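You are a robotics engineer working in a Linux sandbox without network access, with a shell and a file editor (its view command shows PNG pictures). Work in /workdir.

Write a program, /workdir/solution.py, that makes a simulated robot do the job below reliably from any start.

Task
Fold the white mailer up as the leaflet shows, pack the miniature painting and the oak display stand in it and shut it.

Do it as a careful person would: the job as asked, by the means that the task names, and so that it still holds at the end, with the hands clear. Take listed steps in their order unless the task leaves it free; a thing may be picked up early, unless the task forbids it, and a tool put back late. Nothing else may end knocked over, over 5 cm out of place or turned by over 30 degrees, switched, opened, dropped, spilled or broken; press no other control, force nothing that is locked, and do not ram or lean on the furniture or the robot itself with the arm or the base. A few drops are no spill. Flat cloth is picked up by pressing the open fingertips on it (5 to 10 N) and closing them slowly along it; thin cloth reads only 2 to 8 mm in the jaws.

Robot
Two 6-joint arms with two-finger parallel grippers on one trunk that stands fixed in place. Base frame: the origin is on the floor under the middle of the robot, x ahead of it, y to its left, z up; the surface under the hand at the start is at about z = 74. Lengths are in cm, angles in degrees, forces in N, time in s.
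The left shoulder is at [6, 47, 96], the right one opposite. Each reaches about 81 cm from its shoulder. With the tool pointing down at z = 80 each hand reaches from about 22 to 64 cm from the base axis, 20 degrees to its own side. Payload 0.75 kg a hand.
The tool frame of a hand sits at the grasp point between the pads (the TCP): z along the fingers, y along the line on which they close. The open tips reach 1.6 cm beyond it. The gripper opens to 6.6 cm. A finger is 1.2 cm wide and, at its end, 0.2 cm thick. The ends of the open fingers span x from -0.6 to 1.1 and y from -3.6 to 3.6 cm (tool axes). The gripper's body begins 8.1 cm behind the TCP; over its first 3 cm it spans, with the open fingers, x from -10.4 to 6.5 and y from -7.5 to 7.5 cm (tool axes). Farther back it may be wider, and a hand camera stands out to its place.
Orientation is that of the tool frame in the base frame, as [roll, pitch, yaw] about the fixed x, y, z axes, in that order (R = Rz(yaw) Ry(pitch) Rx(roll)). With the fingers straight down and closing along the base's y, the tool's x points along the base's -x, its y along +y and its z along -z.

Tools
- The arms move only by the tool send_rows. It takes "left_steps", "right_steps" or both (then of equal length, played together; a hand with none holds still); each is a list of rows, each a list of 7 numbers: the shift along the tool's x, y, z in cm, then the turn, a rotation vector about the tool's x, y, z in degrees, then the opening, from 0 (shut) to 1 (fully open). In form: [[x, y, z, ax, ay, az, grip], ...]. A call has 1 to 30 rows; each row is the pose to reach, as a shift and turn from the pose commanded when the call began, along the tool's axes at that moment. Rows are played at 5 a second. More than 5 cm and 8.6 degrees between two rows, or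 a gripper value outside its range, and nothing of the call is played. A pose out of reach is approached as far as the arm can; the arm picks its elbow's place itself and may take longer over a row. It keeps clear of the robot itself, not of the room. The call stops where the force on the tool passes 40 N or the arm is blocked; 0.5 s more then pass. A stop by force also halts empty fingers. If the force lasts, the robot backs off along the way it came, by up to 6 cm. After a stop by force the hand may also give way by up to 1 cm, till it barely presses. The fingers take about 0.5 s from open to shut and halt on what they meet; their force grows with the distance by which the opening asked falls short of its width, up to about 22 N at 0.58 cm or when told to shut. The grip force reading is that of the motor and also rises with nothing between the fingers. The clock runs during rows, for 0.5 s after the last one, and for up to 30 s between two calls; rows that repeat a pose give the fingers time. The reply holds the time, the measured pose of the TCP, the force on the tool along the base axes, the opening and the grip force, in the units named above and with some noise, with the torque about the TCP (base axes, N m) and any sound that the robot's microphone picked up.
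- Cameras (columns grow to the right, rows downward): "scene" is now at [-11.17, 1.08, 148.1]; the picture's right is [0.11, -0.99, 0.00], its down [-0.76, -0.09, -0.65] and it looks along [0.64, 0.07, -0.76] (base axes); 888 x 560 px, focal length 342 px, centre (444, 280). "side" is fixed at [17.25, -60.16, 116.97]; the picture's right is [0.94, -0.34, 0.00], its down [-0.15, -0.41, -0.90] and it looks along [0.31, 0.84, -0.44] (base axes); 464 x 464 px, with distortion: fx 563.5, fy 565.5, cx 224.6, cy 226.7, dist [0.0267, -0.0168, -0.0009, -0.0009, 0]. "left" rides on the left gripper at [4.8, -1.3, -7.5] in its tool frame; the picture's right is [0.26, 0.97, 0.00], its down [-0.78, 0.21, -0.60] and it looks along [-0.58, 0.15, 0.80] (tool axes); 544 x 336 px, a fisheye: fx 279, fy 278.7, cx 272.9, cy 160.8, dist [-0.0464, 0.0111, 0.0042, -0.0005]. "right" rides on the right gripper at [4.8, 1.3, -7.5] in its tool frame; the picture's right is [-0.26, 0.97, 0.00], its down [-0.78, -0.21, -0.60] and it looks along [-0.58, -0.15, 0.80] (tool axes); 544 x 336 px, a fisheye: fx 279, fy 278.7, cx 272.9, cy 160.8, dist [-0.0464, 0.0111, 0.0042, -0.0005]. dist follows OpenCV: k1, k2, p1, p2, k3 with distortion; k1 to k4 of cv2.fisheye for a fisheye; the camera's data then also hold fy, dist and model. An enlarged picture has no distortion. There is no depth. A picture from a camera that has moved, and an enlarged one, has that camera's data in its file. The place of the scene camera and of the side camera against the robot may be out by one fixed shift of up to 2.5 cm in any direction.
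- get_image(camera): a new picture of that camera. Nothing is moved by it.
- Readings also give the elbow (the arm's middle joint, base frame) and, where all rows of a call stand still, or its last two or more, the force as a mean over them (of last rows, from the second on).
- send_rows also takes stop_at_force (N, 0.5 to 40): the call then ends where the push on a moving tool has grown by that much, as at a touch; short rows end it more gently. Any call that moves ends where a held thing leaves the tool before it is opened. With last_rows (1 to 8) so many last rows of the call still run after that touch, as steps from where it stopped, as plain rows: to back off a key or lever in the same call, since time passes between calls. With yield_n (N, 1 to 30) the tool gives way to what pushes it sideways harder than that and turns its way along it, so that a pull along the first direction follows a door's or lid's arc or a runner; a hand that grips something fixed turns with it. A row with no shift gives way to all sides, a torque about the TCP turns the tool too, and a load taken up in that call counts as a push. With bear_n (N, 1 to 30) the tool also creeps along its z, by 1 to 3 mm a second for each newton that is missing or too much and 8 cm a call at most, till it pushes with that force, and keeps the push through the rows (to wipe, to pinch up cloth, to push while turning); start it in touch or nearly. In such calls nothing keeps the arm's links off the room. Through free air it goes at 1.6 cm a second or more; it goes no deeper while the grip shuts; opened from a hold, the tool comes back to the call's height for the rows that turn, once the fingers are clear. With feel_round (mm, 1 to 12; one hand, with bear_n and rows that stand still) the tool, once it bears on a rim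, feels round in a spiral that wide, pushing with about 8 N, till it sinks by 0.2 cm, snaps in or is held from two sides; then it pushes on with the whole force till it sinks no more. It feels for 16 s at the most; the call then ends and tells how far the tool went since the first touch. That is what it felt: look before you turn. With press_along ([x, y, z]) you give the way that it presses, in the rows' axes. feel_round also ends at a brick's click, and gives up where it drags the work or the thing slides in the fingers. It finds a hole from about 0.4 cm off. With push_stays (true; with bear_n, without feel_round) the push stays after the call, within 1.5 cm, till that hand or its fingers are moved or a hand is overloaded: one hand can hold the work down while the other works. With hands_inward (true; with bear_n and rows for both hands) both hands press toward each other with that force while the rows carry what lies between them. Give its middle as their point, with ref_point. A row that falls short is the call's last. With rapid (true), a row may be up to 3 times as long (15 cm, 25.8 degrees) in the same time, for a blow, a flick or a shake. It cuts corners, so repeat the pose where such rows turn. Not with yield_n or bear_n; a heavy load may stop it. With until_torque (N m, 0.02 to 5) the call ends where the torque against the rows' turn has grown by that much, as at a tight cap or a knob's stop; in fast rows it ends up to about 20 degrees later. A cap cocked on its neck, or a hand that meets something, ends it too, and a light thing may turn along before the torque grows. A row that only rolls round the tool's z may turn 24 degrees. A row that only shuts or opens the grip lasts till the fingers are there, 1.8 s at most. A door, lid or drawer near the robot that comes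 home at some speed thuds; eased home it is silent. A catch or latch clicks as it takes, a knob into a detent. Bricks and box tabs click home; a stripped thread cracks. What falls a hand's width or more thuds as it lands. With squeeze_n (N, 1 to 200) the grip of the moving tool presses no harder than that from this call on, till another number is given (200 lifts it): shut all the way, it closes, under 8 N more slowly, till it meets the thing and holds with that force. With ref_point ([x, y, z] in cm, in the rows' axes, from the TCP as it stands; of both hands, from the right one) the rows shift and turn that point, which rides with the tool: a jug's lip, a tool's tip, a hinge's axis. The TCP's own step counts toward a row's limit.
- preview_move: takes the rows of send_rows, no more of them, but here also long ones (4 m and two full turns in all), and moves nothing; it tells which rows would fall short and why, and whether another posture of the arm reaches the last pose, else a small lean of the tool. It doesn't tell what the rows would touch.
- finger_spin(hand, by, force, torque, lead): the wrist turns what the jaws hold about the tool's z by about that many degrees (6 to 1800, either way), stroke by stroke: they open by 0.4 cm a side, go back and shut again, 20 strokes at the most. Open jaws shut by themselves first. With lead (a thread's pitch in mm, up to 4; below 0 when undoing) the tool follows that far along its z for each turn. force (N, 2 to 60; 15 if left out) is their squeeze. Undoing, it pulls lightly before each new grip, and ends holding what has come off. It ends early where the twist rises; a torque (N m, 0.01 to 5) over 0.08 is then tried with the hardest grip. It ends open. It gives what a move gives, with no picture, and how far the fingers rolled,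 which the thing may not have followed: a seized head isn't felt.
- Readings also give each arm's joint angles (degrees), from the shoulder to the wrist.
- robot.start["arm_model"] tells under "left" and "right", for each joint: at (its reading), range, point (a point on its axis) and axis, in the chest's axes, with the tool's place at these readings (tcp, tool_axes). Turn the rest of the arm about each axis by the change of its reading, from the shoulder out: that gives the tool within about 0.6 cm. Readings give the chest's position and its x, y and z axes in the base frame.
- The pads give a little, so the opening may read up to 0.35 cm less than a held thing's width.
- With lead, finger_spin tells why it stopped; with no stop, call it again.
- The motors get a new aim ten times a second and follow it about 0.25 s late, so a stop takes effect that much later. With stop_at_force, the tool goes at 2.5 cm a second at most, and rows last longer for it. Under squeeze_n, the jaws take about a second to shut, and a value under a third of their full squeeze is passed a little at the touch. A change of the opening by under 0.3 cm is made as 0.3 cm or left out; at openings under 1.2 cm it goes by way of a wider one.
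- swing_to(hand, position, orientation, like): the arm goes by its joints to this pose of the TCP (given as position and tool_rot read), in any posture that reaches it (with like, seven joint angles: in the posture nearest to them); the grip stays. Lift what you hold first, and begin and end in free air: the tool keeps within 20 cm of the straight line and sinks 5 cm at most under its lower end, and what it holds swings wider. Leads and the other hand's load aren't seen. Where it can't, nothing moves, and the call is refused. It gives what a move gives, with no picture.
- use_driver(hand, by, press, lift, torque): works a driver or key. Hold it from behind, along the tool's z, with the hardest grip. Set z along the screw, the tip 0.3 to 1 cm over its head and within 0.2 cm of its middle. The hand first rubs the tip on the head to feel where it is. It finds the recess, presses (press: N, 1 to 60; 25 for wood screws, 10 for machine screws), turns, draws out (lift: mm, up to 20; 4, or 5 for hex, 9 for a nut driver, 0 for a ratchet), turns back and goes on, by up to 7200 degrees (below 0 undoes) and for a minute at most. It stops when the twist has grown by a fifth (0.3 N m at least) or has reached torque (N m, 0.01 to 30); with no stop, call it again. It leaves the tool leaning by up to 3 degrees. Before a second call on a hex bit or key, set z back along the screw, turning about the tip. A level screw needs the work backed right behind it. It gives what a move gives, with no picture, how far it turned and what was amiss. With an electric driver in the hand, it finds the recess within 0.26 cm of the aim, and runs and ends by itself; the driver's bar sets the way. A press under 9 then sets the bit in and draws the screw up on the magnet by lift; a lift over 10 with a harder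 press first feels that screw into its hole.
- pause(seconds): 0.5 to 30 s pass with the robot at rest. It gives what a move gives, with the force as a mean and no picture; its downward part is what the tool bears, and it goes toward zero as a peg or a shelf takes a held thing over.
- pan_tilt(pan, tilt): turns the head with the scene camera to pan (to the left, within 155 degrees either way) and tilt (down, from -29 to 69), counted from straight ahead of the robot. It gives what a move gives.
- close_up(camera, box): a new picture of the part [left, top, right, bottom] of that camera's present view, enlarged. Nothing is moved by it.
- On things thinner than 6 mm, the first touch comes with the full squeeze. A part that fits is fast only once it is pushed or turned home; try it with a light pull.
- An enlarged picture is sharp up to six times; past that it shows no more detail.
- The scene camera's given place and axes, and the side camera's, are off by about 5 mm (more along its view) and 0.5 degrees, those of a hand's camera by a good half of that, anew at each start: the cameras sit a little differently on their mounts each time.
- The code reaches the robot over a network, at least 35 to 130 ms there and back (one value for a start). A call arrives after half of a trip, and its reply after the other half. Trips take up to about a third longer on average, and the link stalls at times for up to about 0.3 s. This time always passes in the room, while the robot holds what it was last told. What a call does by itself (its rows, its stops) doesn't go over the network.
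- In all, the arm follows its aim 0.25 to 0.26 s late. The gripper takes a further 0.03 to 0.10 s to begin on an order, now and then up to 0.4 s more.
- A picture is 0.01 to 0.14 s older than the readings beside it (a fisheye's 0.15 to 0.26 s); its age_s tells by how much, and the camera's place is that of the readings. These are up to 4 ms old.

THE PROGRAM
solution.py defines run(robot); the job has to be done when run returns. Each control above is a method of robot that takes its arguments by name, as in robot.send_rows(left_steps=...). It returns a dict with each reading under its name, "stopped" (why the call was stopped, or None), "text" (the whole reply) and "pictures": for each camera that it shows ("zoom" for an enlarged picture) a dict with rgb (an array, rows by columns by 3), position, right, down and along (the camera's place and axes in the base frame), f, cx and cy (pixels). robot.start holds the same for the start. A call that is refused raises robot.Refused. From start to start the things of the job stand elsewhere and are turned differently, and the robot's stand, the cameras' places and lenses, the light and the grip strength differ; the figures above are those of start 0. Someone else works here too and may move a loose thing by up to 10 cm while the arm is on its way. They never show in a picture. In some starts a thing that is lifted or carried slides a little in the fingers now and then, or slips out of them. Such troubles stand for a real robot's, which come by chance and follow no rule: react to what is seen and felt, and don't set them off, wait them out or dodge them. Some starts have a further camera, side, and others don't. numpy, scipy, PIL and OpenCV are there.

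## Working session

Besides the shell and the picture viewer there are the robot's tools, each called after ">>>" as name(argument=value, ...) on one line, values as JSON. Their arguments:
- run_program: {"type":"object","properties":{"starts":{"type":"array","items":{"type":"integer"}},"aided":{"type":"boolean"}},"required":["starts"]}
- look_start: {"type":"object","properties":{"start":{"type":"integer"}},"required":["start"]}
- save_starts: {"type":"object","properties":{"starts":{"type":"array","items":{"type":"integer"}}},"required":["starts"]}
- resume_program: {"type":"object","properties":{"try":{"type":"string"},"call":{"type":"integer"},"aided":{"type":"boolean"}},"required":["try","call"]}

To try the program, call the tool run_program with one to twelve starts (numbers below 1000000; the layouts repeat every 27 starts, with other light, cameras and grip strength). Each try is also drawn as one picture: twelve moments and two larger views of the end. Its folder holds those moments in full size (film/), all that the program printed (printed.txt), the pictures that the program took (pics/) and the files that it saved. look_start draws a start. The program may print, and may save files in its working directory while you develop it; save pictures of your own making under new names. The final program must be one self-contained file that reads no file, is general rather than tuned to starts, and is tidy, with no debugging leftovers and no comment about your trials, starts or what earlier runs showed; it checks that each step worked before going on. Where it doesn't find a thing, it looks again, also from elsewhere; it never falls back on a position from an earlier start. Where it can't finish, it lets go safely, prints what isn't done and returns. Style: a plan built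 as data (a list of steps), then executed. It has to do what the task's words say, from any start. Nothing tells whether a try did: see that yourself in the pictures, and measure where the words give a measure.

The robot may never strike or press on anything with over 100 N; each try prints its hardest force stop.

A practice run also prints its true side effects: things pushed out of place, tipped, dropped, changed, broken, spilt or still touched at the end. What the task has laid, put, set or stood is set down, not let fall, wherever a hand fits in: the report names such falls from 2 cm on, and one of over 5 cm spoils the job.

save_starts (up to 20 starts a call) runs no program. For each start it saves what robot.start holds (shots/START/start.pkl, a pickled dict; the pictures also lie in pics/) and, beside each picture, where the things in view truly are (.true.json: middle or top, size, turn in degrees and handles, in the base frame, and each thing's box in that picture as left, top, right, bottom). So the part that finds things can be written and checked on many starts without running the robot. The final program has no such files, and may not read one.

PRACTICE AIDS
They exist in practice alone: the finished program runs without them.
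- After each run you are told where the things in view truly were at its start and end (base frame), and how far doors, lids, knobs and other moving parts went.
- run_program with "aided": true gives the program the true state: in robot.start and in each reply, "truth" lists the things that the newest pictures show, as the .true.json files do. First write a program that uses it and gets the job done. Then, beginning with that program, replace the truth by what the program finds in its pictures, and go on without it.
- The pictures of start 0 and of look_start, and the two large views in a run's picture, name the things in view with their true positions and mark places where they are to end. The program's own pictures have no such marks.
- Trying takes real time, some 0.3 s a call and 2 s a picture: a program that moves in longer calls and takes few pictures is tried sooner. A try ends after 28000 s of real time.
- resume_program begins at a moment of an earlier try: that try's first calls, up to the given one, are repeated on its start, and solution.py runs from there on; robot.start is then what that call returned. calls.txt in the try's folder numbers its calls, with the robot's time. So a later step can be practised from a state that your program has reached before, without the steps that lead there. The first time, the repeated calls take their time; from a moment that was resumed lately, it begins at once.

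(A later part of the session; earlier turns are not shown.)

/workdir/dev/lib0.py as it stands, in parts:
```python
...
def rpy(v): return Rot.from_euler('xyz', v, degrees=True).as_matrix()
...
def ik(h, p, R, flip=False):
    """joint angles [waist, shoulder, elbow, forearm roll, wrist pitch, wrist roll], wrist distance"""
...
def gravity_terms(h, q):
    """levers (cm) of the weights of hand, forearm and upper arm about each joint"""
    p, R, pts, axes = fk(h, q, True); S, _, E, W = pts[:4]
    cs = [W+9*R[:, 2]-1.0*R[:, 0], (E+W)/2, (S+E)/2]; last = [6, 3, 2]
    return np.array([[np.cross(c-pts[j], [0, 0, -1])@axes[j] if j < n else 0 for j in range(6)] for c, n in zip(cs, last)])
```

```bash
cd /workdir; cat > tmp/sv.py <<'E'
exec(open('dev/lib0.py').read())
log=pickle.load(open('runs/011_start4/servo.pkl','rb'))
np.set_printoptions(precision=3)
for h in ('left','right'):
    E=[];G=[];D=[];tags=[];prev=None;M=[];pr=None
    for tag,cmd,r in log[2:]:
        qc=ik(h,cmd[h][0],cmd[h][1])[0]; qr=ik(h,r[h+'_position'],rpy(r[h+'_tool_rot']))[0]
        E.append(qr-qc); G.append(gravity_terms(h,qr)); D.append(qc-prev if prev is not None else qc*0); prev=qc; tags.append(tag); M.append(qr-pr if pr is not None else qr*0); pr=qr
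    E,G,D,M=map(np.array,(E,G,D,M))
    for j in range(6):
        m=(np.abs(M[:,j])>0.5)
        sgn=np.sign(M[m,j])
        A=np.c_[sgn,np.clip(D[m,j],-5,5),G[m,0,j],np.ones(m.sum())]
        x=np.linalg.lstsq(A,E[m,j],rcond=None)[0]; res=E[m,j]-A@x
        print(h,j,m.sum(),x,'rms %.2f'%res.std())
    for s in (1,-1):
        m=M[:,1]*s>0.4
        print(s,[(int(i),round(float(D[i,1]),1),round(float(E[i,1]),1),int(G[i,0,1])) for i in np.where(m)[0]])
E
python3 tmp/sv.py
```

```text
left 0 36 [-0.148 -0.004  0.    -0.034] rms 0.19
left 1 27 [-0.919 -0.015  0.032 -0.283] rms 0.25
left 2 43 [-0.288 -0.056  0.064 -1.193] rms 0.28
left 3 40 [-0.131 -0.09   0.039 -0.003] rms 0.35
left 4 38 [-0.289 -0.012  0.055  0.   ] rms 0.22
left 5 48 [-0.25  -0.033  0.211 -0.087] rms 0.40
1 [(10, 12.6, -0.1, 44), (22, 9.8, 0.1, 42), (25, 2.1, 0.3, 43), (26, 0.8, 0.2, 44), (27, 0.4, 0.2, 44), (38, 7.1, -0.1, 39), (48, 2.8, -0.4, 34), (54, 11.9, -0.0, 40), (55, 0.4, 0.1, 40), (59, 1.7, -0.1, 40), (76, 2.8, 0.2, 38), (77, 0.5, 0.3, 39), (88, 12.0, 0.2, 41)]
-1 [(4, -0.9, 1.8, 33), (13, -0.6, 2.1, 43), (14, -1.2, 2.0, 42), (16, -6.0, 1.9, 36), (32, -14.7, 2.3, 37), (34, -0.5, 2.0, 37), (36, -0.6, 1.9, 37), (43, -3.9, 1.6, 37), (44, -8.1, 1.6, 32), (60, -2.7, 2.1, 38), (61, -0.7, 2.2, 37), (66, -4.2, 1.7, 39), (67, -0.8, 2.0, 38), (81, -1.9, 2.1, 39), (82, -1.1, 1.2, 37), (83, -2.2, 2.3, 36), (98, -2.8, 1.6, 41), (99, -1.5, 2.2, 41)]
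right 0 33 [-0.159 -0.03   0.     0.04 ] rms 0.16
right 1 31 [-1.009 -0.036  0.057 -1.229] rms 0.31
right 2 38 [-0.566 -0.005 -0.063  1.895] rms 0.17
right 3 27 [ 0.    -0.046  0.091  0.063] rms 0.39
right 4 34 [-0.241  0.007  0.095 -0.158] rms 0.20
right 5 38 [-0.074 -0.063  0.039  0.013] rms 0.46
1 [(3, 2.6, 0.1, 45), (37, 1.0, 0.2, 39), (46, 1.5, -0.2, 32), (54, 6.3, -0.2, 40), (57, 1.4, -0.2, 41), (59, 1.5, 0.0, 41), (66, 5.4, 0.2, 38), (68, 1.3, 0.2, 39), (70, 0.6, 0.3, 40), (82, 10.0, -0.2, 37), (88, 7.6, -0.3, 41), (89, 2.8, -0.0, 41), (98, 8.7, 0.0, 43), (99, 2.5, 0.0, 45), (100, 0.5, 0.1, 45)]
-1 [(10, -5.9, 2.2, 40), (11, -0.7, 2.2, 40), (16, -4.7, 2.3, 40), (22, -2.9, 2.2, 38), (38, -7.2, 2.3, 37), (40, -0.4, 2.2, 37), (42, -1.3, 2.3, 36), (44, -1.3, 0.4, 32), (60, -12.1, 1.8, 34), (61, -1.0, 1.9, 34), (62, -1.4, 2.3, 34), (76, -5.2, 1.9, 37), (78, -2.0, 2.0, 36), (80, -0.4, 1.9, 35), (81, -3.3, 1.8, 34), (91, -3.0, 2.2, 39), (92, -0.8, 2.2, 38), (104, -6.6, 2.6, 43)]
```

```bash
cd /workdir
cat > dev/core.py <<'E'
import numpy as np, pickle, cv2, time, warnings
from scipy.spatial.transform import Rotation as Rot
warnings.filterwarnings('ignore', message='Gimbal lock')
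np.set_printoptions(precision=2, suppress=True, linewidth=160)
HANDS = ('left', 'right')
TABLE = 74.0
DOWN = np.diag([-1.0, 1.0, -1.0])
SHOULDER = {'left': np.array([6., 47, 96]), 'right': np.array([6., -47, 96])}
SENSE = {'left': -1, 'right': 1}
UPPER, FORE, HAND, CRANK = 30.594, 30.0, 19.97, 11.31
LOW = np.array([-175, -104, 13, -174, -104, -174.]); HIGH = np.array([175, 69.7, 177, 174, 125, 174.])
LAG = np.array([0.17, 1.0, 0.45, 0.2, 0.27, 0.25])
SAG = np.array([0, 0.025, 0.015, 0.09, 0.07, 0])

def rpy(v): return Rot.from_euler('xyz', v, degrees=True).as_matrix()
def to_rpy(R): return Rot.from_matrix(R).as_euler('xyz', degrees=True)
def rot(axis, deg):
    c, s = np.cos(np.radians(deg)), np.sin(np.radians(deg))
    if axis == 'x': return np.array([[1, 0, 0], [0, c, -s], [0, s, c]])
    if axis == 'y': return np.array([[c, 0, s], [0, 1, 0], [-s, 0, c]])
    return np.array([[c, -s, 0], [s, c, 0], [0, 0, 1]])
def rotvec(R): return np.degrees(Rot.from_matrix(R).as_rotvec())
def turn(v): return Rot.from_rotvec(np.radians(v)).as_matrix()
def unit(v): v = np.array(v, float); return v/np.linalg.norm(v)
def sind(a): return np.sin(np.radians(a))
def cosd(a): return np.cos(np.radians(a))
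def frame(z, x=None, y=None):
    z = unit(z)
    if x is None: x = np.cross(y, z)
    x = unit(np.array(x, float)-z*(np.array(x, float)@z))
    return np.column_stack([x, np.cross(z, x), z])

class Failed(Exception): pass

def ik(h, p, R, near=None):
    sg = SENSE[h]
    w = np.array(p)-HAND*R[:, 2]-SHOULDER[h]
    az = np.degrees(np.arctan2(w[1], w[0])); r = np.hypot(w[0], w[1]); d = np.linalg.norm(w)
    if d >= UPPER+FORE: return None
    tilt = np.degrees(np.arctan2(r, w[2]))
    a = np.degrees(np.arccos((UPPER**2+d*d-FORE**2)/(2*UPPER*d))); b = np.degrees(np.arccos((FORE**2+d*d-UPPER**2)/(2*FORE*d)))
    q1 = tilt-a-CRANK; q2 = tilt+b-q1
    M = (rot('z', az)@rot('y', tilt+b)).T@R
    q4 = np.degrees(np.arccos(np.clip(M[2, 2], -1, 1))); q3 = np.degrees(np.arctan2(M[1, 2], M[0, 2])); q5 = np.degrees(np.arctan2(M[2, 1], -M[2, 0]))
    q = np.array([sg*az, q1, q2, sg*q3, q4, sg*q5])
    if near is None: return q
    f = np.array([*q[:3], q[3]+180, -q4, q[5]+180])
    for v in (q, f): v[3:] = (v[3:]-near[3:]+180) % 360-180+near[3:]
    return min((q, f), key=lambda v: np.abs(v-near).sum())
def within(q, margin=0): return q is not None and bool(np.all(q >= LOW+margin) and np.all(q <= HIGH-margin))
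def chain(h, q):
    sg = SENSE[h]
    A = rot('z', sg*q[0]); S = SHOULDER[h]
    E = S+UPPER*(A@rot('y', q[1]+CRANK))[:, 2]
    F = A@rot('y', q[1]+q[2]); W = E+FORE*F[:, 2]
    G = F@rot('z', sg*q[3]); R = G@rot('y', q[4])@rot('z', sg*q[5])
    return W+HAND*R[:, 2], R, np.array([S, S, E, W, W, W]), np.array([[0, 0, sg], A[:, 1], A[:, 1], sg*F[:, 2], G[:, 1], sg*R[:, 2]])
def fk(h, q): return chain(h, q)[:2]
def levers(h, q):
    p, R, pts, axes = chain(h, q)
    return np.einsum('ij,ij->i', np.cross(pts[3]+9*R[:, 2]-R[:, 0]-pts, [0, 0, -1]), axes)

class Rig:
    def __init__(s, robot):
        s.r = robot; s.last = robot.start
        s.cmd = {h: s.pose(h) for h in HANDS}
        s.aim = {h: (*s.pose(h), 1.0) for h in HANDS}
        s.bias = {h: np.array([-LAG, LAG]) for h in HANDS}   # what a joint trails by going up / going down
        s.log = []
    def pose(s, h): return np.array(s.last[h+'_position'], float), rpy(s.last[h+'_tool_rot'])
    def joints(s, h):
        raw = np.delete(np.array(s.last[h+'_joint angles'], float), 2); q = ik(h, *s.pose(h), raw)
        return raw if q is None or np.abs(q-raw).max() > 1.5 else q
    def swing(s, h, p, R):
        q = ik(h, p, R)
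        if not within(q): raise Failed(f'{h} cannot reach {p} {q}')
        s.last = s.r.swing_to(hand=h, position=[float(v) for v in p], orientation=[float(v) for v in to_rpy(R)], like=[float(v) for v in np.insert(q, 2, 0)])
        s.cmd[h] = (np.array(p, float), R); s.aim[h] = (np.array(p, float), R, s.aim[h][2])
    def go(s, left=None, right=None, step=2.0, spin=5.0, hold=0, free=False, **opt):
        ways = {h: w for h, w in (('left', left), ('right', right)) if w}
        aims = {h: [] for h in ways}; cur = {h: s.aim[h] for h in ways}
        for i in range(max(len(w) for w in ways.values())):
            nxt = {h: tuple(c if v is None else v for v, c in zip(w[min(i, len(w)-1)], cur[h])) for h, w in ways.items()}
            rv = {h: rotvec(cur[h][1].T@nxt[h][1]) for h in ways}
            k = int(max(1, *[np.ceil(max(np.linalg.norm(nxt[h][0]-cur[h][0])/step, np.linalg.norm(rv[h])/spin)-1e-6) for h in ways]))
            for h in ways:
                aims[h] += [(cur[h][0]+f*(nxt[h][0]-cur[h][0]), cur[h][1]@turn(rv[h]*f), cur[h][2]+f*(nxt[h][2]-cur[h][2])) for f in np.arange(1, k+1)/k]
            cur = nxt
        rows, way, want = {}, {}, {}
        for h in ways:
            q = s.joints(h); rows[h] = []; d = np.zeros(6)
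            for p, R, grip in aims[h]:
                n = ik(h, p, R, q)
                if not within(n): raise Failed(f'{h} cannot reach {p} {n}')
                d = np.clip((n-q)/0.1, -1, 1); q = n
                trail = SAG*levers(h, n)+s.bias[h][0]*(1+d)/2+s.bias[h][1]*(1-d)/2
                rows[h].append((*fk(h, np.clip(n-trail, LOW, HIGH)), grip))
            rows[h] += rows[h][-1:]*hold; way[h] = d; want[h] = q
        start = {h: s.joints(h) for h in ways}
        s.send(rows, **opt)
        for h in ways:
            if s.last['stopped']: s.aim[h] = (*s.pose(h), cur[h][2]); continue
            s.aim[h] = cur[h]
            miss = s.joints(h)-want[h]; s.log.append((h, free, miss, way[h]))
            if free:
                for j in np.nonzero((np.abs(way[h]) == 1) & (np.abs(s.joints(h)-start[h]) > 0.3))[0]:
                    s.bias[h][int(way[h][j] < 0), j] += 0.4*np.clip(miss[j], -0.5, 0.5)
        return s.last
    def send(s, rows, **opt):
        # rows that are too far apart are halved
        i = 0; prev = {h: s.cmd[h] for h in rows}
        while i < len(next(iter(rows.values()))):
            if any(np.linalg.norm(r[i][0]-prev[h][0]) > 4.8 or np.linalg.norm(rotvec(prev[h][1].T@r[i][1])) > 8.3 for h, r in rows.items()):
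                for h, r in rows.items(): r.insert(i, ((r[i][0]+prev[h][0])/2, prev[h][1]@turn(rotvec(prev[h][1].T@r[i][1])/2), r[i][2]))
                continue
            prev = {h: r[i] for h, r in rows.items()}; i += 1
        for a in range(0, i, 30):
            args = {}
            for h, r in rows.items():
                p0, R0 = s.cmd[h]
                args[h+'_steps'] = [[*map(float, R0.T@(p-p0)), *map(float, rotvec(R0.T@R)), float(np.clip(g, 0, 1))] for p, R, g in r[a:a+30]]
            s.last = s.r.send_rows(**args, **opt)
            for h, r in rows.items(): s.cmd[h] = r[a:a+30][-1][:2]
            notes = [l for l in s.last['text'].split('\n') if not l.startswith(('left_', 'right_', 'time', 'chest', 'head', 'left joints', 'right joints'))]
            if notes: print('  !', notes)
            if s.last['stopped'] or any('out of reach' in l for l in notes):
                for h in HANDS: s.cmd[h] = s.pose(h)
                s.last['stopped'] = s.last['stopped'] or 'out of reach'
                break
    def settle(s, h, tol=0.08, tries=3):
        for _ in range(tries):
            if np.linalg.norm(s.pose(h)[0]-s.aim[h][0]) < tol: break
            s.go(**{h: [s.aim[h]]}, free=True)
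E
cat > dev/dbg.py <<'E'

SHORT = {'left': 'L', 'right': 'R', 'front': 'f', 'back': 'b', 'ear': 'E', 'wall': '', 'outer': 'out', 'inner': 'in', 'top': 'top', 'lid': 'lid', 'wing': 'W', 'tuck': 'tuck', 'flap': ''}
def angles(reply):
    return {''.join(SHORT[w] for w in t['name'].split()[2:]): t['now'] for t in reply.get('truth', []) if 'now' in t}
def thing(reply, name):
    return next((t for t in reply.get('truth', []) if t['name'] == name), None)
def brief(reply, lim=0.9):
    b = thing(reply, 'white mailer')
    return (f"box {b['centre'][0]},{b['centre'][1]},{b['yaw']:.0f}"+(f" tilt{b['tilt']}" if b['tilt'] else '')+' ' if b else '')+' '.join(f'{k}={v:.0f}' for k, v in sorted(angles(reply).items()) if abs(v) > lim)
def true_box(reply):
    b = thing(reply, 'white mailer')
    return np.array([*b['centre'][:2], 74.]), rot('z', b['yaw'])
def zoom(robot, P, half, scene):
    d = np.array(P)-scene['position']; w = d@scene['along']
    u = scene['cx']+scene['f']*(d@scene['right'])/w; v = scene['cy']+scene['f']*(d@scene['down'])/w
    hw = half*scene['f']/w; hh = hw*560/888
    return robot.close_up(camera='scene', box=[int(u-hw), int(v-hh), int(u+hw), int(v+hh)])
E
cat > dev/e2.py <<'E'
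def run(robot):
    g = Rig(robot); scene = robot.start['pictures']['scene']
    C, B = true_box(robot.start)
    def tcp(tip, R, off=0.): return C+B@np.array(tip, float)-R@np.array([0.25, off, 1.6])
    def tipof(h, off=0.):
        p, R = g.pose(h); return B.T@(p+R@np.array([0.25, off, 1.6])-C)
    Rr = B@frame([-0.5, 0.0, -1], x=[-1, 0, 0])
    p = tcp([7, 1, 6], Rr); g.swing('right', p, Rr)
    g.go(right=[(tcp([7, 1, 1], Rr), Rr, 0)], free=True); print('R', tipof('right'))
    g.go(right=[(tcp([7, 1, -1.0], Rr), Rr, 0)], step=0.5); print('R', tipof('right'), g.last['right_contact_force'])
    def RL(deg): return B@frame([0, sind(deg), -cosd(deg)], x=[-1, 0, 0])
    Rl = RL(7); off = 3.4*(1 if Rl[2, 1] < 0 else -1)
    X = -7
    p = tcp([X, -13, 5], Rl, off); print(ik('left', p, Rl))
    g.swing('left', p, Rl); robot.get_image(camera='scene')
    C, B = true_box(g.last)
    g.go(left=[(tcp([X, -12.3, 1], Rl, off), Rl, 1)], free=True); print('above', tipof('left', off)); g.settle('left'); print('above', tipof('left', off))
    g.go(left=[(tcp([X, -12.3, -0.1], Rl, off), Rl, 1)], step=0.3); print('down', tipof('left', off), g.last['left_contact_force'])
    z0 = tipof('left', off)[2]
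    g.go(left=[(tcp([X, -10.7, z0], Rl, off), Rl, 1)], step=0.3); print('push', tipof('left', off), g.last['left_contact_force'], brief(g.last))
    zoom(robot, C+B@[X, -9, 2], 8, scene)
    def arc(phi, r, deg):
        R = RL(deg); a = np.radians(phi)
        return (tcp([X, -5.65-r*np.cos(a), z0+r*np.sin(a)], R, off), R, 1)
    def rep(tag):
        t = tipof('left', off); print(tag, t, 'r %.2f phi %.0f' % (np.hypot(t[1]+5.65, t[2]-.15), np.degrees(np.arctan2(t[2]-.15, -t[1]-5.65))), g.last['left_contact_force'], brief(g.last))
    for a in ((10, 5.1, 12), (20, 5.1, 22), (30, 5.0, 30), (40, 4.8, 35), (50, 4.6, 35)):
        g.go(left=[arc(*a)], step=0.7); rep(a); zoom(robot, C+B@[X, -9, 2], 8, scene)
    for top in (60, 90, 110, 130, 150):
        g.go(left=[arc(p, 4.6, 35) for p in range(50, top+1, 10)], step=1); rep(top)
        g.go(left=[arc(p, 4.6, 35) for p in range(top, 19, -10)], step=1); rep('back')
    zoom(robot, C+B@[-5, -9, 2], 16, scene)
    for i in range(3):
        print(brief(robot.pause(seconds=5)))
E
cat dev/core.py dev/dbg.py dev/e2.py > solution.py
python3 - <<'E'
exec(open('dev/core.py').read())
C=np.array([36.2,12.9,74]);B=rot('z',-126)
for deg in (7,20,35):
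  for x in (1,-1):
    R=B@frame([0,sind(deg),-cosd(deg)],x=[x,0,0]); print(deg,x,ik('left',C+B@[-7,-9,3],R))
E
```

```text
7 1 [ 40.91  21.32 124.93  -1.33  26.78  96.05]
7 -1 [ 40.91  21.32 124.93  -1.33  26.78 -83.95]
20 1 [ 41.65  18.56 134.59 -15.59   7.2  110.79]
20 -1 [ 41.65  18.56 134.59 -15.59   7.2  -69.21]
35 1 [  42.73   19.87  143.97 -168.1    19.04  -95.74]
35 -1 [  42.73   19.87  143.97 -168.1    19.04   84.26]
```

```bash
cd /workdir; sed -i 's/x=\[-1, 0, 0\])$/x=[-1, 0, 0])/; s/def RL(deg): return B@frame(\[0, sind(deg), -cosd(deg)\], x=\[-1, 0, 0\])/def RL(deg): return B@frame([0, sind(min(deg, 20)), -cosd(min(deg, 20))], x=[1, 0, 0])/; s/X = -7/X = -5/' dev/e2.py; cat dev/core.py dev/dbg.py dev/e2.py > solution.py
```

```text
(no output)
```

>>> run_program(starts=[4], aided=true)

```text
start 4: the program ran to its end; ended at 64 s after 36 calls; force stops 1, the hardest at 40 N; side effects: mailer is still touched; picture: runs/012_start4/film.png
truly, at the start (base frame, cm): white mailer middle [36.2, 12.9, 74.1], turned -126.0 degrees; miniature painting middle [35.5, 42.6, 74.9], turned -35.0 degrees; white mailer inside top [36.5, 12.7, 74.3], turned -126.0 degrees; oak display stand middle [43.8, -13.6, 74.8], turned -30.0 degrees; white mailer right wall top middle [27.1, 0.2, 74.1], turned to 0.0 degrees (shut 90.0, open 0.0); white mailer right outer wall middle [29.0, 2.9, 74.1], turned to -0.0 degrees (shut 90.0, open 0.0); white mailer right inner wall middle [25.2, -2.4, 74.1], turned to 0.0 degrees (shut 90.0, open 0.0); white mailer right back ear middle [36.4, -1.4, 74.1], turned to 0.0 degrees (shut 90.0, open 0.0); white mailer right front ear middle [22.6, 8.5, 74.1], turned to -0.0 degrees (shut 90.0, open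 0.0); white mailer right lid wing middle [44.1, -5.5, 74.1], turned to 0.0 degrees (shut 90.0, open 0.0); white mailer back wall middle [43.2, 7.9, 74.1], turned to -0.0 degrees (shut 90.0, open 0.0); white mailer front wall middle [29.2, 17.9, 74.1], turned to 0.0 degrees (shut 90.0, open 0.0); white mailer lid middle [50.1, 3.0, 74.1], turned to -0.0 degrees (shut 90.0, open 0.0); white mailer left front ear middle [36.0, 27.2, 74.1], turned to -0.0 degrees (shut 90.0, open 0.0); white mailer left inner wall middle [47.2, 28.2, 74.1], turned to 0.0 degrees (shut 90.0, open 0.0); white mailer left wall top middle [45.3, 25.6, 74.1], turned to 0.0 degrees (shut 90.0, open 0.0)
truly, at the end (base frame, cm): white mailer middle [36.6, 13.6, 74.1], turned -126.0 degrees; miniature painting middle [35.5, 42.6, 74.9], turned -35.0 degrees; white mailer inside top [36.9, 13.3, 74.3], turned -126.0 degrees; oak display stand middle [43.8, -13.6, 74.8], turned -30.0 degrees; white mailer right outer wall middle [29.4, 3.6, 74.2], turned to 0.0 degrees (shut 90.0, open 0.0); white mailer front wall middle [29.6, 18.6, 74.2], turned to 0.0 degrees (shut 90.0, open 0.0); white mailer left front ear middle [36.5, 27.8, 74.2], turned to 0.0 degrees (shut 90.0, open 0.0); white mailer right wall top middle [27.5, 0.9, 74.2], turned to -0.0 degrees (shut 90.0, open 0.0); white mailer right back ear middle [36.7, -0.7, 74.2], turned to 0.0 degrees (shut 90.0, open 0.0); white mailer right front ear middle [23.0, 9.2, 74.2], turned to 0.0 degrees (shut 90.0, open 0.0); white mailer left outer wall middle [43.8, 23.5, 74.1], turned to -0.0 degrees (shut 90.0, open 0.0); white mailer right inner wall middle [25.6, -1.7, 74.2], turned to -0.0 degrees (shut 90.0, open 0.0); white mailer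 back wall middle [43.6, 8.5, 74.1], turned to -0.0 degrees (shut 90.0, open 0.0); white mailer left wall top middle [45.7, 26.2, 74.1], turned to 0.0 degrees (shut 90.0, open 0.0); white mailer left inner wall middle [47.6, 28.8, 74.1], turned to -0.0 degrees (shut 90.0, open 0.0); white mailer right lid wing middle [44.4, -4.9, 74.2], turned to 0.0 degrees (shut 90.0, open 0.0)
truly, parts that move: white mailer right wall top turns from 90 (shut) to 0 (open) degrees: 0 at the start, 0 to 0 on the way, -0 at the end; white mailer right outer wall turns from 90 (shut) to 0 (open) degrees: -0 at the start, -0 to -0 on the way, 0 at the end; white mailer right inner wall turns from 90 (shut) to 0 (open) degrees: 0 at the start, 0 to 0 on the way, -0 at the end; white mailer right back ear turns from 90 (shut) to 0 (open) degrees: 0 at the start, 0 to 0 on the way, 0 at the end; white mailer right front ear turns from 90 (shut) to 0 (open) degrees: -0 at the start, -0 to -0 on the way, 0 at the end; white mailer right lid wing turns from 90 (shut) to 0 (open) degrees: 0 at the start, 0 to 0 on the way, 0 at the end; white mailer back wall turns from 90 (shut) to 0 (open) degrees: -0 at the start, -0 to -0 on the way, -0 at the end; white mailer front wall turns from 90 (shut) to 0 (open) degrees: 0 at the start, 0 to 0 on the way, 0 at the end
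R [6.87 1.11 1.29]
R [6.26 0.92 0.34] [-7.4, -17.0, 14.9]
[ 44.1   14.01 125.54  -1.78  33.53  99.53]
above [ -5.1  -12.47   0.96]
above [ -4.93 -12.34   0.9 ]
down [ -5.02 -12.58   0.04] [-9.0, 7.8, 19.4]
  ! ['stops so far: 1, the hardest at 40 N', 'stopped in row 6 (left hand): the force on the tool passed its limit at 40 N (the readings are from after the stop); the commanded pose is now the measured one']
push [ -5.05 -12.44   0.04] [7.0, -5.9, 3.4] box 36.6,13.6,-126 
  ! ['stops so far: 1, the hardest at 40 N']
(10, 5.1, 12) [ -4.93 -10.37   1.44] r 4.90 phi 15 [9.1, -7.2, -6.6] box 36.6,13.6,-126 
  ! ['stops so far: 1, the hardest at 40 N']
(20, 5.1, 22) [ -4.97 -10.15   2.25] r 4.97 phi 25 [8.2, -8.5, -7.6] box 36.6,13.6,-126 
  ! ['stops so far: 1, the hardest at 40 N']
(30, 5.0, 30) [-4.98 -9.7   2.96] r 4.93 phi 35 [-1.2, 0.6, -10.4] box 36.6,13.6,-126 
  ! ['stops so far: 1, the hardest at 40 N']
(40, 4.8, 35) [-4.94 -9.14  3.58] r 4.89 phi 45 [-1.7, 1.2, -10.2] box 36.6,13.6,-126 
  ! ['stops so far: 1, the hardest at 40 N']
(50, 4.6, 35) [-4.92 -8.28  4.07] r 4.72 phi 56 [-9.4, 4.9, 2.7] box 36.6,13.6,-126 
  ! ['stops so far: 1, the hardest at 40 N']
60 [-5.05 -7.72  4.47] r 4.79 phi 64 [-7.6, 5.3, -0.7] box 36.6,13.6,-126 
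  ! ['stops so far: 1, the hardest at 40 N']
back [-5.11 -9.71  2.12] r 4.51 phi 26 [2.3, -2.4, 6.9] box 36.6,13.6,-126 
  ! ['stops so far: 1, the hardest at 40 N']
90 [-4.99 -5.4   5.1 ] r 4.95 phi 93 [-8.4, 6.1, 1.6] box 36.6,13.6,-126 
  ! ['stops so far: 1, the hardest at 40 N']
back [-4.91 -9.72  2.07] r 4.50 phi 25 [2.3, -2.0, 6.7] box 36.6,13.6,-126 
  ! ['stops so far: 1, the hardest at 40 N']
110 [-4.95 -3.83  4.93] r 5.12 phi 111 [-9.6, 6.9, 2.3] box 36.6,13.6,-126 
  ! ['stops so far: 1, the hardest at 40 N']
back [-4.83 -9.68  2.02] r 4.44 phi 25 [3.1, -0.9, 6.3] box 36.6,13.6,-126 
  ! ['stops so far: 1, the hardest at 40 N']
130 [-4.96 -2.31  4.08] r 5.16 phi 130 [-9.9, 7.5, 2.8] box 36.6,13.6,-126 
  ! ['stops so far: 1, the hardest at 40 N']
back [-5.04 -9.76  1.97] r 4.50 phi 24 [2.7, -1.9, 7.0] box 36.6,13.6,-126 
  ! ['stops so far: 1, the hardest at 40 N']
150 [-4.92 -1.31  2.99] r 5.19 phi 147 [-8.8, 5.8, 4.6] box 36.6,13.6,-126 
  ! ['stops so far: 1, the hardest at 40 N']
back [-4.88 -9.67  2.01] r 4.43 phi 25 [2.1, -2.1, 5.7] box 36.6,13.6,-126 
box 36.6,13.6,-126 
box 36.6,13.6,-126 
box 36.6,13.6,-126
```

```bash
cd /workdir && cat dev/core.py && cat dev/dbg.py && cat dev/e2.py && ls runs
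```

```text
import numpy as np, pickle, cv2, time, warnings
from scipy.spatial.transform import Rotation as Rot
warnings.filterwarnings('ignore', message='Gimbal lock')
np.set_printoptions(precision=2, suppress=True, linewidth=160)
HANDS = ('left', 'right')
TABLE = 74.0
DOWN = np.diag([-1.0, 1.0, -1.0])
SHOULDER = {'left': np.array([6., 47, 96]), 'right': np.array([6., -47, 96])}
SENSE = {'left': -1, 'right': 1}
UPPER, FORE, HAND, CRANK = 30.594, 30.0, 19.97, 11.31
LOW = np.array([-175, -104, 13, -174, -104, -174.]); HIGH = np.array([175, 69.7, 177, 174, 125, 174.])
LAG = np.array([0.17, 1.0, 0.45, 0.2, 0.27, 0.25])
SAG = np.array([0, 0.025, 0.015, 0.09, 0.07, 0])

def rpy(v): return Rot.from_euler('xyz', v, degrees=True).as_matrix()
def to_rpy(R): return Rot.from_matrix(R).as_euler('xyz', degrees=True)
def rot(axis, deg):
    c, s = np.cos(np.radians(deg)), np.sin(np.radians(deg))
    if axis == 'x': return np.array([[1, 0, 0], [0, c, -s], [0, s, c]])
    if axis == 'y': return np.array([[c, 0, s], [0, 1, 0], [-s, 0, c]])
    return np.array([[c, -s, 0], [s, c, 0], [0, 0, 1]])
def rotvec(R): return np.degrees(Rot.from_matrix(R).as_rotvec())
def turn(v): return Rot.from_rotvec(np.radians(v)).as_matrix()
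def unit(v): v = np.array(v, float); return v/np.linalg.norm(v)
def sind(a): return np.sin(np.radians(a))
def cosd(a): return np.cos(np.radians(a))
def frame(z, x=None, y=None):
    z = unit(z)
    if x is None: x = np.cross(y, z)
    x = unit(np.array(x, float)-z*(np.array(x, float)@z))
    return np.column_stack([x, np.cross(z, x), z])

class Failed(Exception): pass

def ik(h, p, R, near=None):
    sg = SENSE[h]
    w = np.array(p)-HAND*R[:, 2]-SHOULDER[h]
    az = np.degrees(np.arctan2(w[1], w[0])); r = np.hypot(w[0], w[1]); d = np.linalg.norm(w)
    if d >= UPPER+FORE: return None
    tilt = np.degrees(np.arctan2(r, w[2]))
    a = np.degrees(np.arccos((UPPER**2+d*d-FORE**2)/(2*UPPER*d))); b = np.degrees(np.arccos((FORE**2+d*d-UPPER**2)/(2*FORE*d)))
    q1 = tilt-a-CRANK; q2 = tilt+b-q1
    M = (rot('z', az)@rot('y', tilt+b)).T@R
    q4 = np.degrees(np.arccos(np.clip(M[2, 2], -1, 1))); q3 = np.degrees(np.arctan2(M[1, 2], M[0, 2])); q5 = np.degrees(np.arctan2(M[2, 1], -M[2, 0]))
    q = np.array([sg*az, q1, q2, sg*q3, q4, sg*q5])
    if near is None: return q
    f = np.array([*q[:3], q[3]+180, -q4, q[5]+180])
    for v in (q, f): v[3:] = (v[3:]-near[3:]+180) % 360-180+near[3:]
    return min((q, f), key=lambda v: np.abs(v-near).sum())
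def within(q, margin=0): return q is not None and bool(np.all(q >= LOW+margin) and np.all(q <= HIGH-margin))
def chain(h, q):
    sg = SENSE[h]
    A = rot('z', sg*q[0]); S = SHOULDER[h]
    E = S+UPPER*(A@rot('y', q[1]+CRANK))[:, 2]
    F = A@rot('y', q[1]+q[2]); W = E+FORE*F[:, 2]
    G = F@rot('z', sg*q[3]); R = G@rot('y', q[4])@rot('z', sg*q[5])
    return W+HAND*R[:, 2], R, np.array([S, S, E, W, W, W]), np.array([[0, 0, sg], A[:, 1], A[:, 1], sg*F[:, 2], G[:, 1], sg*R[:, 2]])
def fk(h, q): return chain(h, q)[:2]
def levers(h, q):
    p, R, pts, axes = chain(h, q)
    return np.einsum('ij,ij->i', np.cross(pts[3]+9*R[:, 2]-R[:, 0]-pts, [0, 0, -1]), axes)

class Rig:
    def __init__(s, robot):
        s.r = robot; s.last = robot.start
        s.cmd = {h: s.pose(h) for h in HANDS}
        s.aim = {h: (*s.pose(h), 1.0) for h in HANDS}
        s.bias = {h: np.array([-LAG, LAG]) for h in HANDS}   # what a joint trails by going up / going down
        s.log = []
    def pose(s, h): return np.array(s.last[h+'_position'], float), rpy(s.last[h+'_tool_rot'])
    def joints(s, h):
        raw = np.delete(np.array(s.last[h+'_joint angles'], float), 2); q = ik(h, *s.pose(h), raw)
        return raw if q is None or np.abs(q-raw).max() > 1.5 else q
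    def swing(s, h, p, R):
        q = ik(h, p, R)
        if not within(q): raise Failed(f'{h} cannot reach {p} {q}')
        s.last = s.r.swing_to(hand=h, position=[float(v) for v in p], orientation=[float(v) for v in to_rpy(R)], like=[float(v) for v in np.insert(q, 2, 0)])
        s.cmd[h] = (np.array(p, float), R); s.aim[h] = (np.array(p, float), R, s.aim[h][2])
    def go(s, left=None, right=None, step=2.0, spin=5.0, hold=0, free=False, **opt):
        ways = {h: w for h, w in (('left', left), ('right', right)) if w}
        aims = {h: [] for h in ways}; cur = {h: s.aim[h] for h in ways}
        for i in range(max(len(w) for w in ways.values())):
            nxt = {h: tuple(c if v is None else v for v, c in zip(w[min(i, len(w)-1)], cur[h])) for h, w in ways.items()}
            rv = {h: rotvec(cur[h][1].T@nxt[h][1]) for h in ways}
            k = int(max(1, *[np.ceil(max(np.linalg.norm(nxt[h][0]-cur[h][0])/step, np.linalg.norm(rv[h])/spin)-1e-6) for h in ways]))
            for h in ways:
                aims[h] += [(cur[h][0]+f*(nxt[h][0]-cur[h][0]), cur[h][1]@turn(rv[h]*f), cur[h][2]+f*(nxt[h][2]-cur[h][2])) for f in np.arange(1, k+1)/k]
            cur = nxt
        rows, way, want = {}, {}, {}
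        for h in ways:
            q = s.joints(h); rows[h] = []; d = np.zeros(6)
            for p, R, grip in aims[h]:
                n = ik(h, p, R, q)
                if not within(n): raise Failed(f'{h} cannot reach {p} {n}')
                d = np.clip((n-q)/0.1, -1, 1); q = n
                trail = SAG*levers(h, n)+s.bias[h][0]*(1+d)/2+s.bias[h][1]*(1-d)/2
                rows[h].append((*fk(h, np.clip(n-trail, LOW, HIGH)), grip))
            rows[h] += rows[h][-1:]*hold; way[h] = d; want[h] = q
        start = {h: s.joints(h) for h in ways}
        s.send(rows, **opt)
        for h in ways:
            if s.last['stopped']: s.aim[h] = (*s.pose(h), cur[h][2]); continue
            s.aim[h] = cur[h]
            miss = s.joints(h)-want[h]; s.log.append((h, free, miss, way[h]))
            if free:
                for j in np.nonzero((np.abs(way[h]) == 1) & (np.abs(s.joints(h)-start[h]) > 0.3))[0]:
                    s.bias[h][int(way[h][j] < 0), j] += 0.4*np.clip(miss[j], -0.5, 0.5)
        return s.last
    def send(s, rows, **opt):
        # rows that are too far apart are halved
        i = 0; prev = {h: s.cmd[h] for h in rows}
        while i < len(next(iter(rows.values()))):
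            if any(np.linalg.norm(r[i][0]-prev[h][0]) > 4.8 or np.linalg.norm(rotvec(prev[h][1].T@r[i][1])) > 8.3 for h, r in rows.items()):
                for h, r in rows.items(): r.insert(i, ((r[i][0]+prev[h][0])/2, prev[h][1]@turn(rotvec(prev[h][1].T@r[i][1])/2), r[i][2]))
                continue
            prev = {h: r[i] for h, r in rows.items()}; i += 1
        for a in range(0, i, 30):
            args = {}
            for h, r in rows.items():
                p0, R0 = s.cmd[h]
                args[h+'_steps'] = [[*map(float, R0.T@(p-p0)), *map(float, rotvec(R0.T@R)), float(np.clip(g, 0, 1))] for p, R, g in r[a:a+30]]
            s.last = s.r.send_rows(**args, **opt)
            for h, r in rows.items(): s.cmd[h] = r[a:a+30][-1][:2]
            notes = [l for l in s.last['text'].split('\n') if not l.startswith(('left_', 'right_', 'time', 'chest', 'head', 'left joints', 'right joints'))]
            if notes: print('  !', notes)
            if s.last['stopped'] or any('out of reach' in l for l in notes):
                for h in HANDS: s.cmd[h] = s.pose(h)
                s.last['stopped'] = s.last['stopped'] or 'out of reach'
                break
    def settle(s, h, tol=0.08, tries=3):
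        for _ in range(tries):
            if np.linalg.norm(s.pose(h)[0]-s.aim[h][0]) < tol: break
            s.go(**{h: [s.aim[h]]}, free=True)

SHORT = {'left': 'L', 'right': 'R', 'front': 'f', 'back': 'b', 'ear': 'E', 'wall': '', 'outer': 'out', 'inner': 'in', 'top': 'top', 'lid': 'lid', 'wing': 'W', 'tuck': 'tuck', 'flap': ''}
def angles(reply):
    return {''.join(SHORT[w] for w in t['name'].split()[2:]): t['now'] for t in reply.get('truth', []) if 'now' in t}
def thing(reply, name):
    return next((t for t in reply.get('truth', []) if t['name'] == name), None)
def brief(reply, lim=0.9):
    b = thing(reply, 'white mailer')
    return (f"box {b['centre'][0]},{b['centre'][1]},{b['yaw']:.0f}"+(f" tilt{b['tilt']}" if b['tilt'] else '')+' ' if b else '')+' '.join(f'{k}={v:.0f}' for k, v in sorted(angles(reply).items()) if abs(v) > lim)
def true_box(reply):
    b = thing(reply, 'white mailer')
    return np.array([*b['centre'][:2], 74.]), rot('z', b['yaw'])
def zoom(robot, P, half, scene):
    d = np.array(P)-scene['position']; w = d@scene['along']
    u = scene['cx']+scene['f']*(d@scene['right'])/w; v = scene['cy']+scene['f']*(d@scene['down'])/w
    hw = half*scene['f']/w; hh = hw*560/888
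    return robot.close_up(camera='scene', box=[int(u-hw), int(v-hh), int(u+hw), int(v+hh)])
def run(robot):
    g = Rig(robot); scene = robot.start['pictures']['scene']
    C, B = true_box(robot.start)
    def tcp(tip, R, off=0.): return C+B@np.array(tip, float)-R@np.array([0.25, off, 1.6])
    def tipof(h, off=0.):
        p, R = g.pose(h); return B.T@(p+R@np.array([0.25, off, 1.6])-C)
    Rr = B@frame([-0.5, 0.0, -1], x=[-1, 0, 0])
    p = tcp([7, 1, 6], Rr); g.swing('right', p, Rr)
    g.go(right=[(tcp([7, 1, 1], Rr), Rr, 0)], free=True); print('R', tipof('right'))
    g.go(right=[(tcp([7, 1, -1.0], Rr), Rr, 0)], step=0.5); print('R', tipof('right'), g.last['right_contact_force'])
    def RL(deg): return B@frame([0, sind(min(deg, 20)), -cosd(min(deg, 20))], x=[1, 0, 0])
    Rl = RL(7); off = 3.4*(1 if Rl[2, 1] < 0 else -1)
    X = -5
    p = tcp([X, -13, 5], Rl, off); print(ik('left', p, Rl))
    g.swing('left', p, Rl); robot.get_image(camera='scene')
    C, B = true_box(g.last)
    g.go(left=[(tcp([X, -12.3, 1], Rl, off), Rl, 1)], free=True); print('above', tipof('left', off)); g.settle('left'); print('above', tipof('left', off))
    g.go(left=[(tcp([X, -12.3, -0.1], Rl, off), Rl, 1)], step=0.3); print('down', tipof('left', off), g.last['left_contact_force'])
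    z0 = tipof('left', off)[2]
    g.go(left=[(tcp([X, -10.7, z0], Rl, off), Rl, 1)], step=0.3); print('push', tipof('left', off), g.last['left_contact_force'], brief(g.last))
    zoom(robot, C+B@[X, -9, 2], 8, scene)
    def arc(phi, r, deg):
        R = RL(deg); a = np.radians(phi)
        return (tcp([X, -5.65-r*np.cos(a), z0+r*np.sin(a)], R, off), R, 1)
    def rep(tag):
        t = tipof('left', off); print(tag, t, 'r %.2f phi %.0f' % (np.hypot(t[1]+5.65, t[2]-.15), np.degrees(np.arctan2(t[2]-.15, -t[1]-5.65))), g.last['left_contact_force'], brief(g.last))
    for a in ((10, 5.1, 12), (20, 5.1, 22), (30, 5.0, 30), (40, 4.8, 35), (50, 4.6, 35)):
        g.go(left=[arc(*a)], step=0.7); rep(a); zoom(robot, C+B@[X, -9, 2], 8, scene)
    for top in (60, 90, 110, 130, 150):
        g.go(left=[arc(p, 4.6, 35) for p in range(50, top+1, 10)], step=1); rep(top)
        g.go(left=[arc(p, 4.6, 35) for p in range(top, 19, -10)], step=1); rep('back')
    zoom(robot, C+B@[-5, -9, 2], 16, scene)
    for i in range(3):
        print(brief(robot.pause(seconds=5)))
003_start3
004_start0
005_start0
006_start22
007_start22
008_start22
009_start22
010_start4
011_start4
012_start4
```

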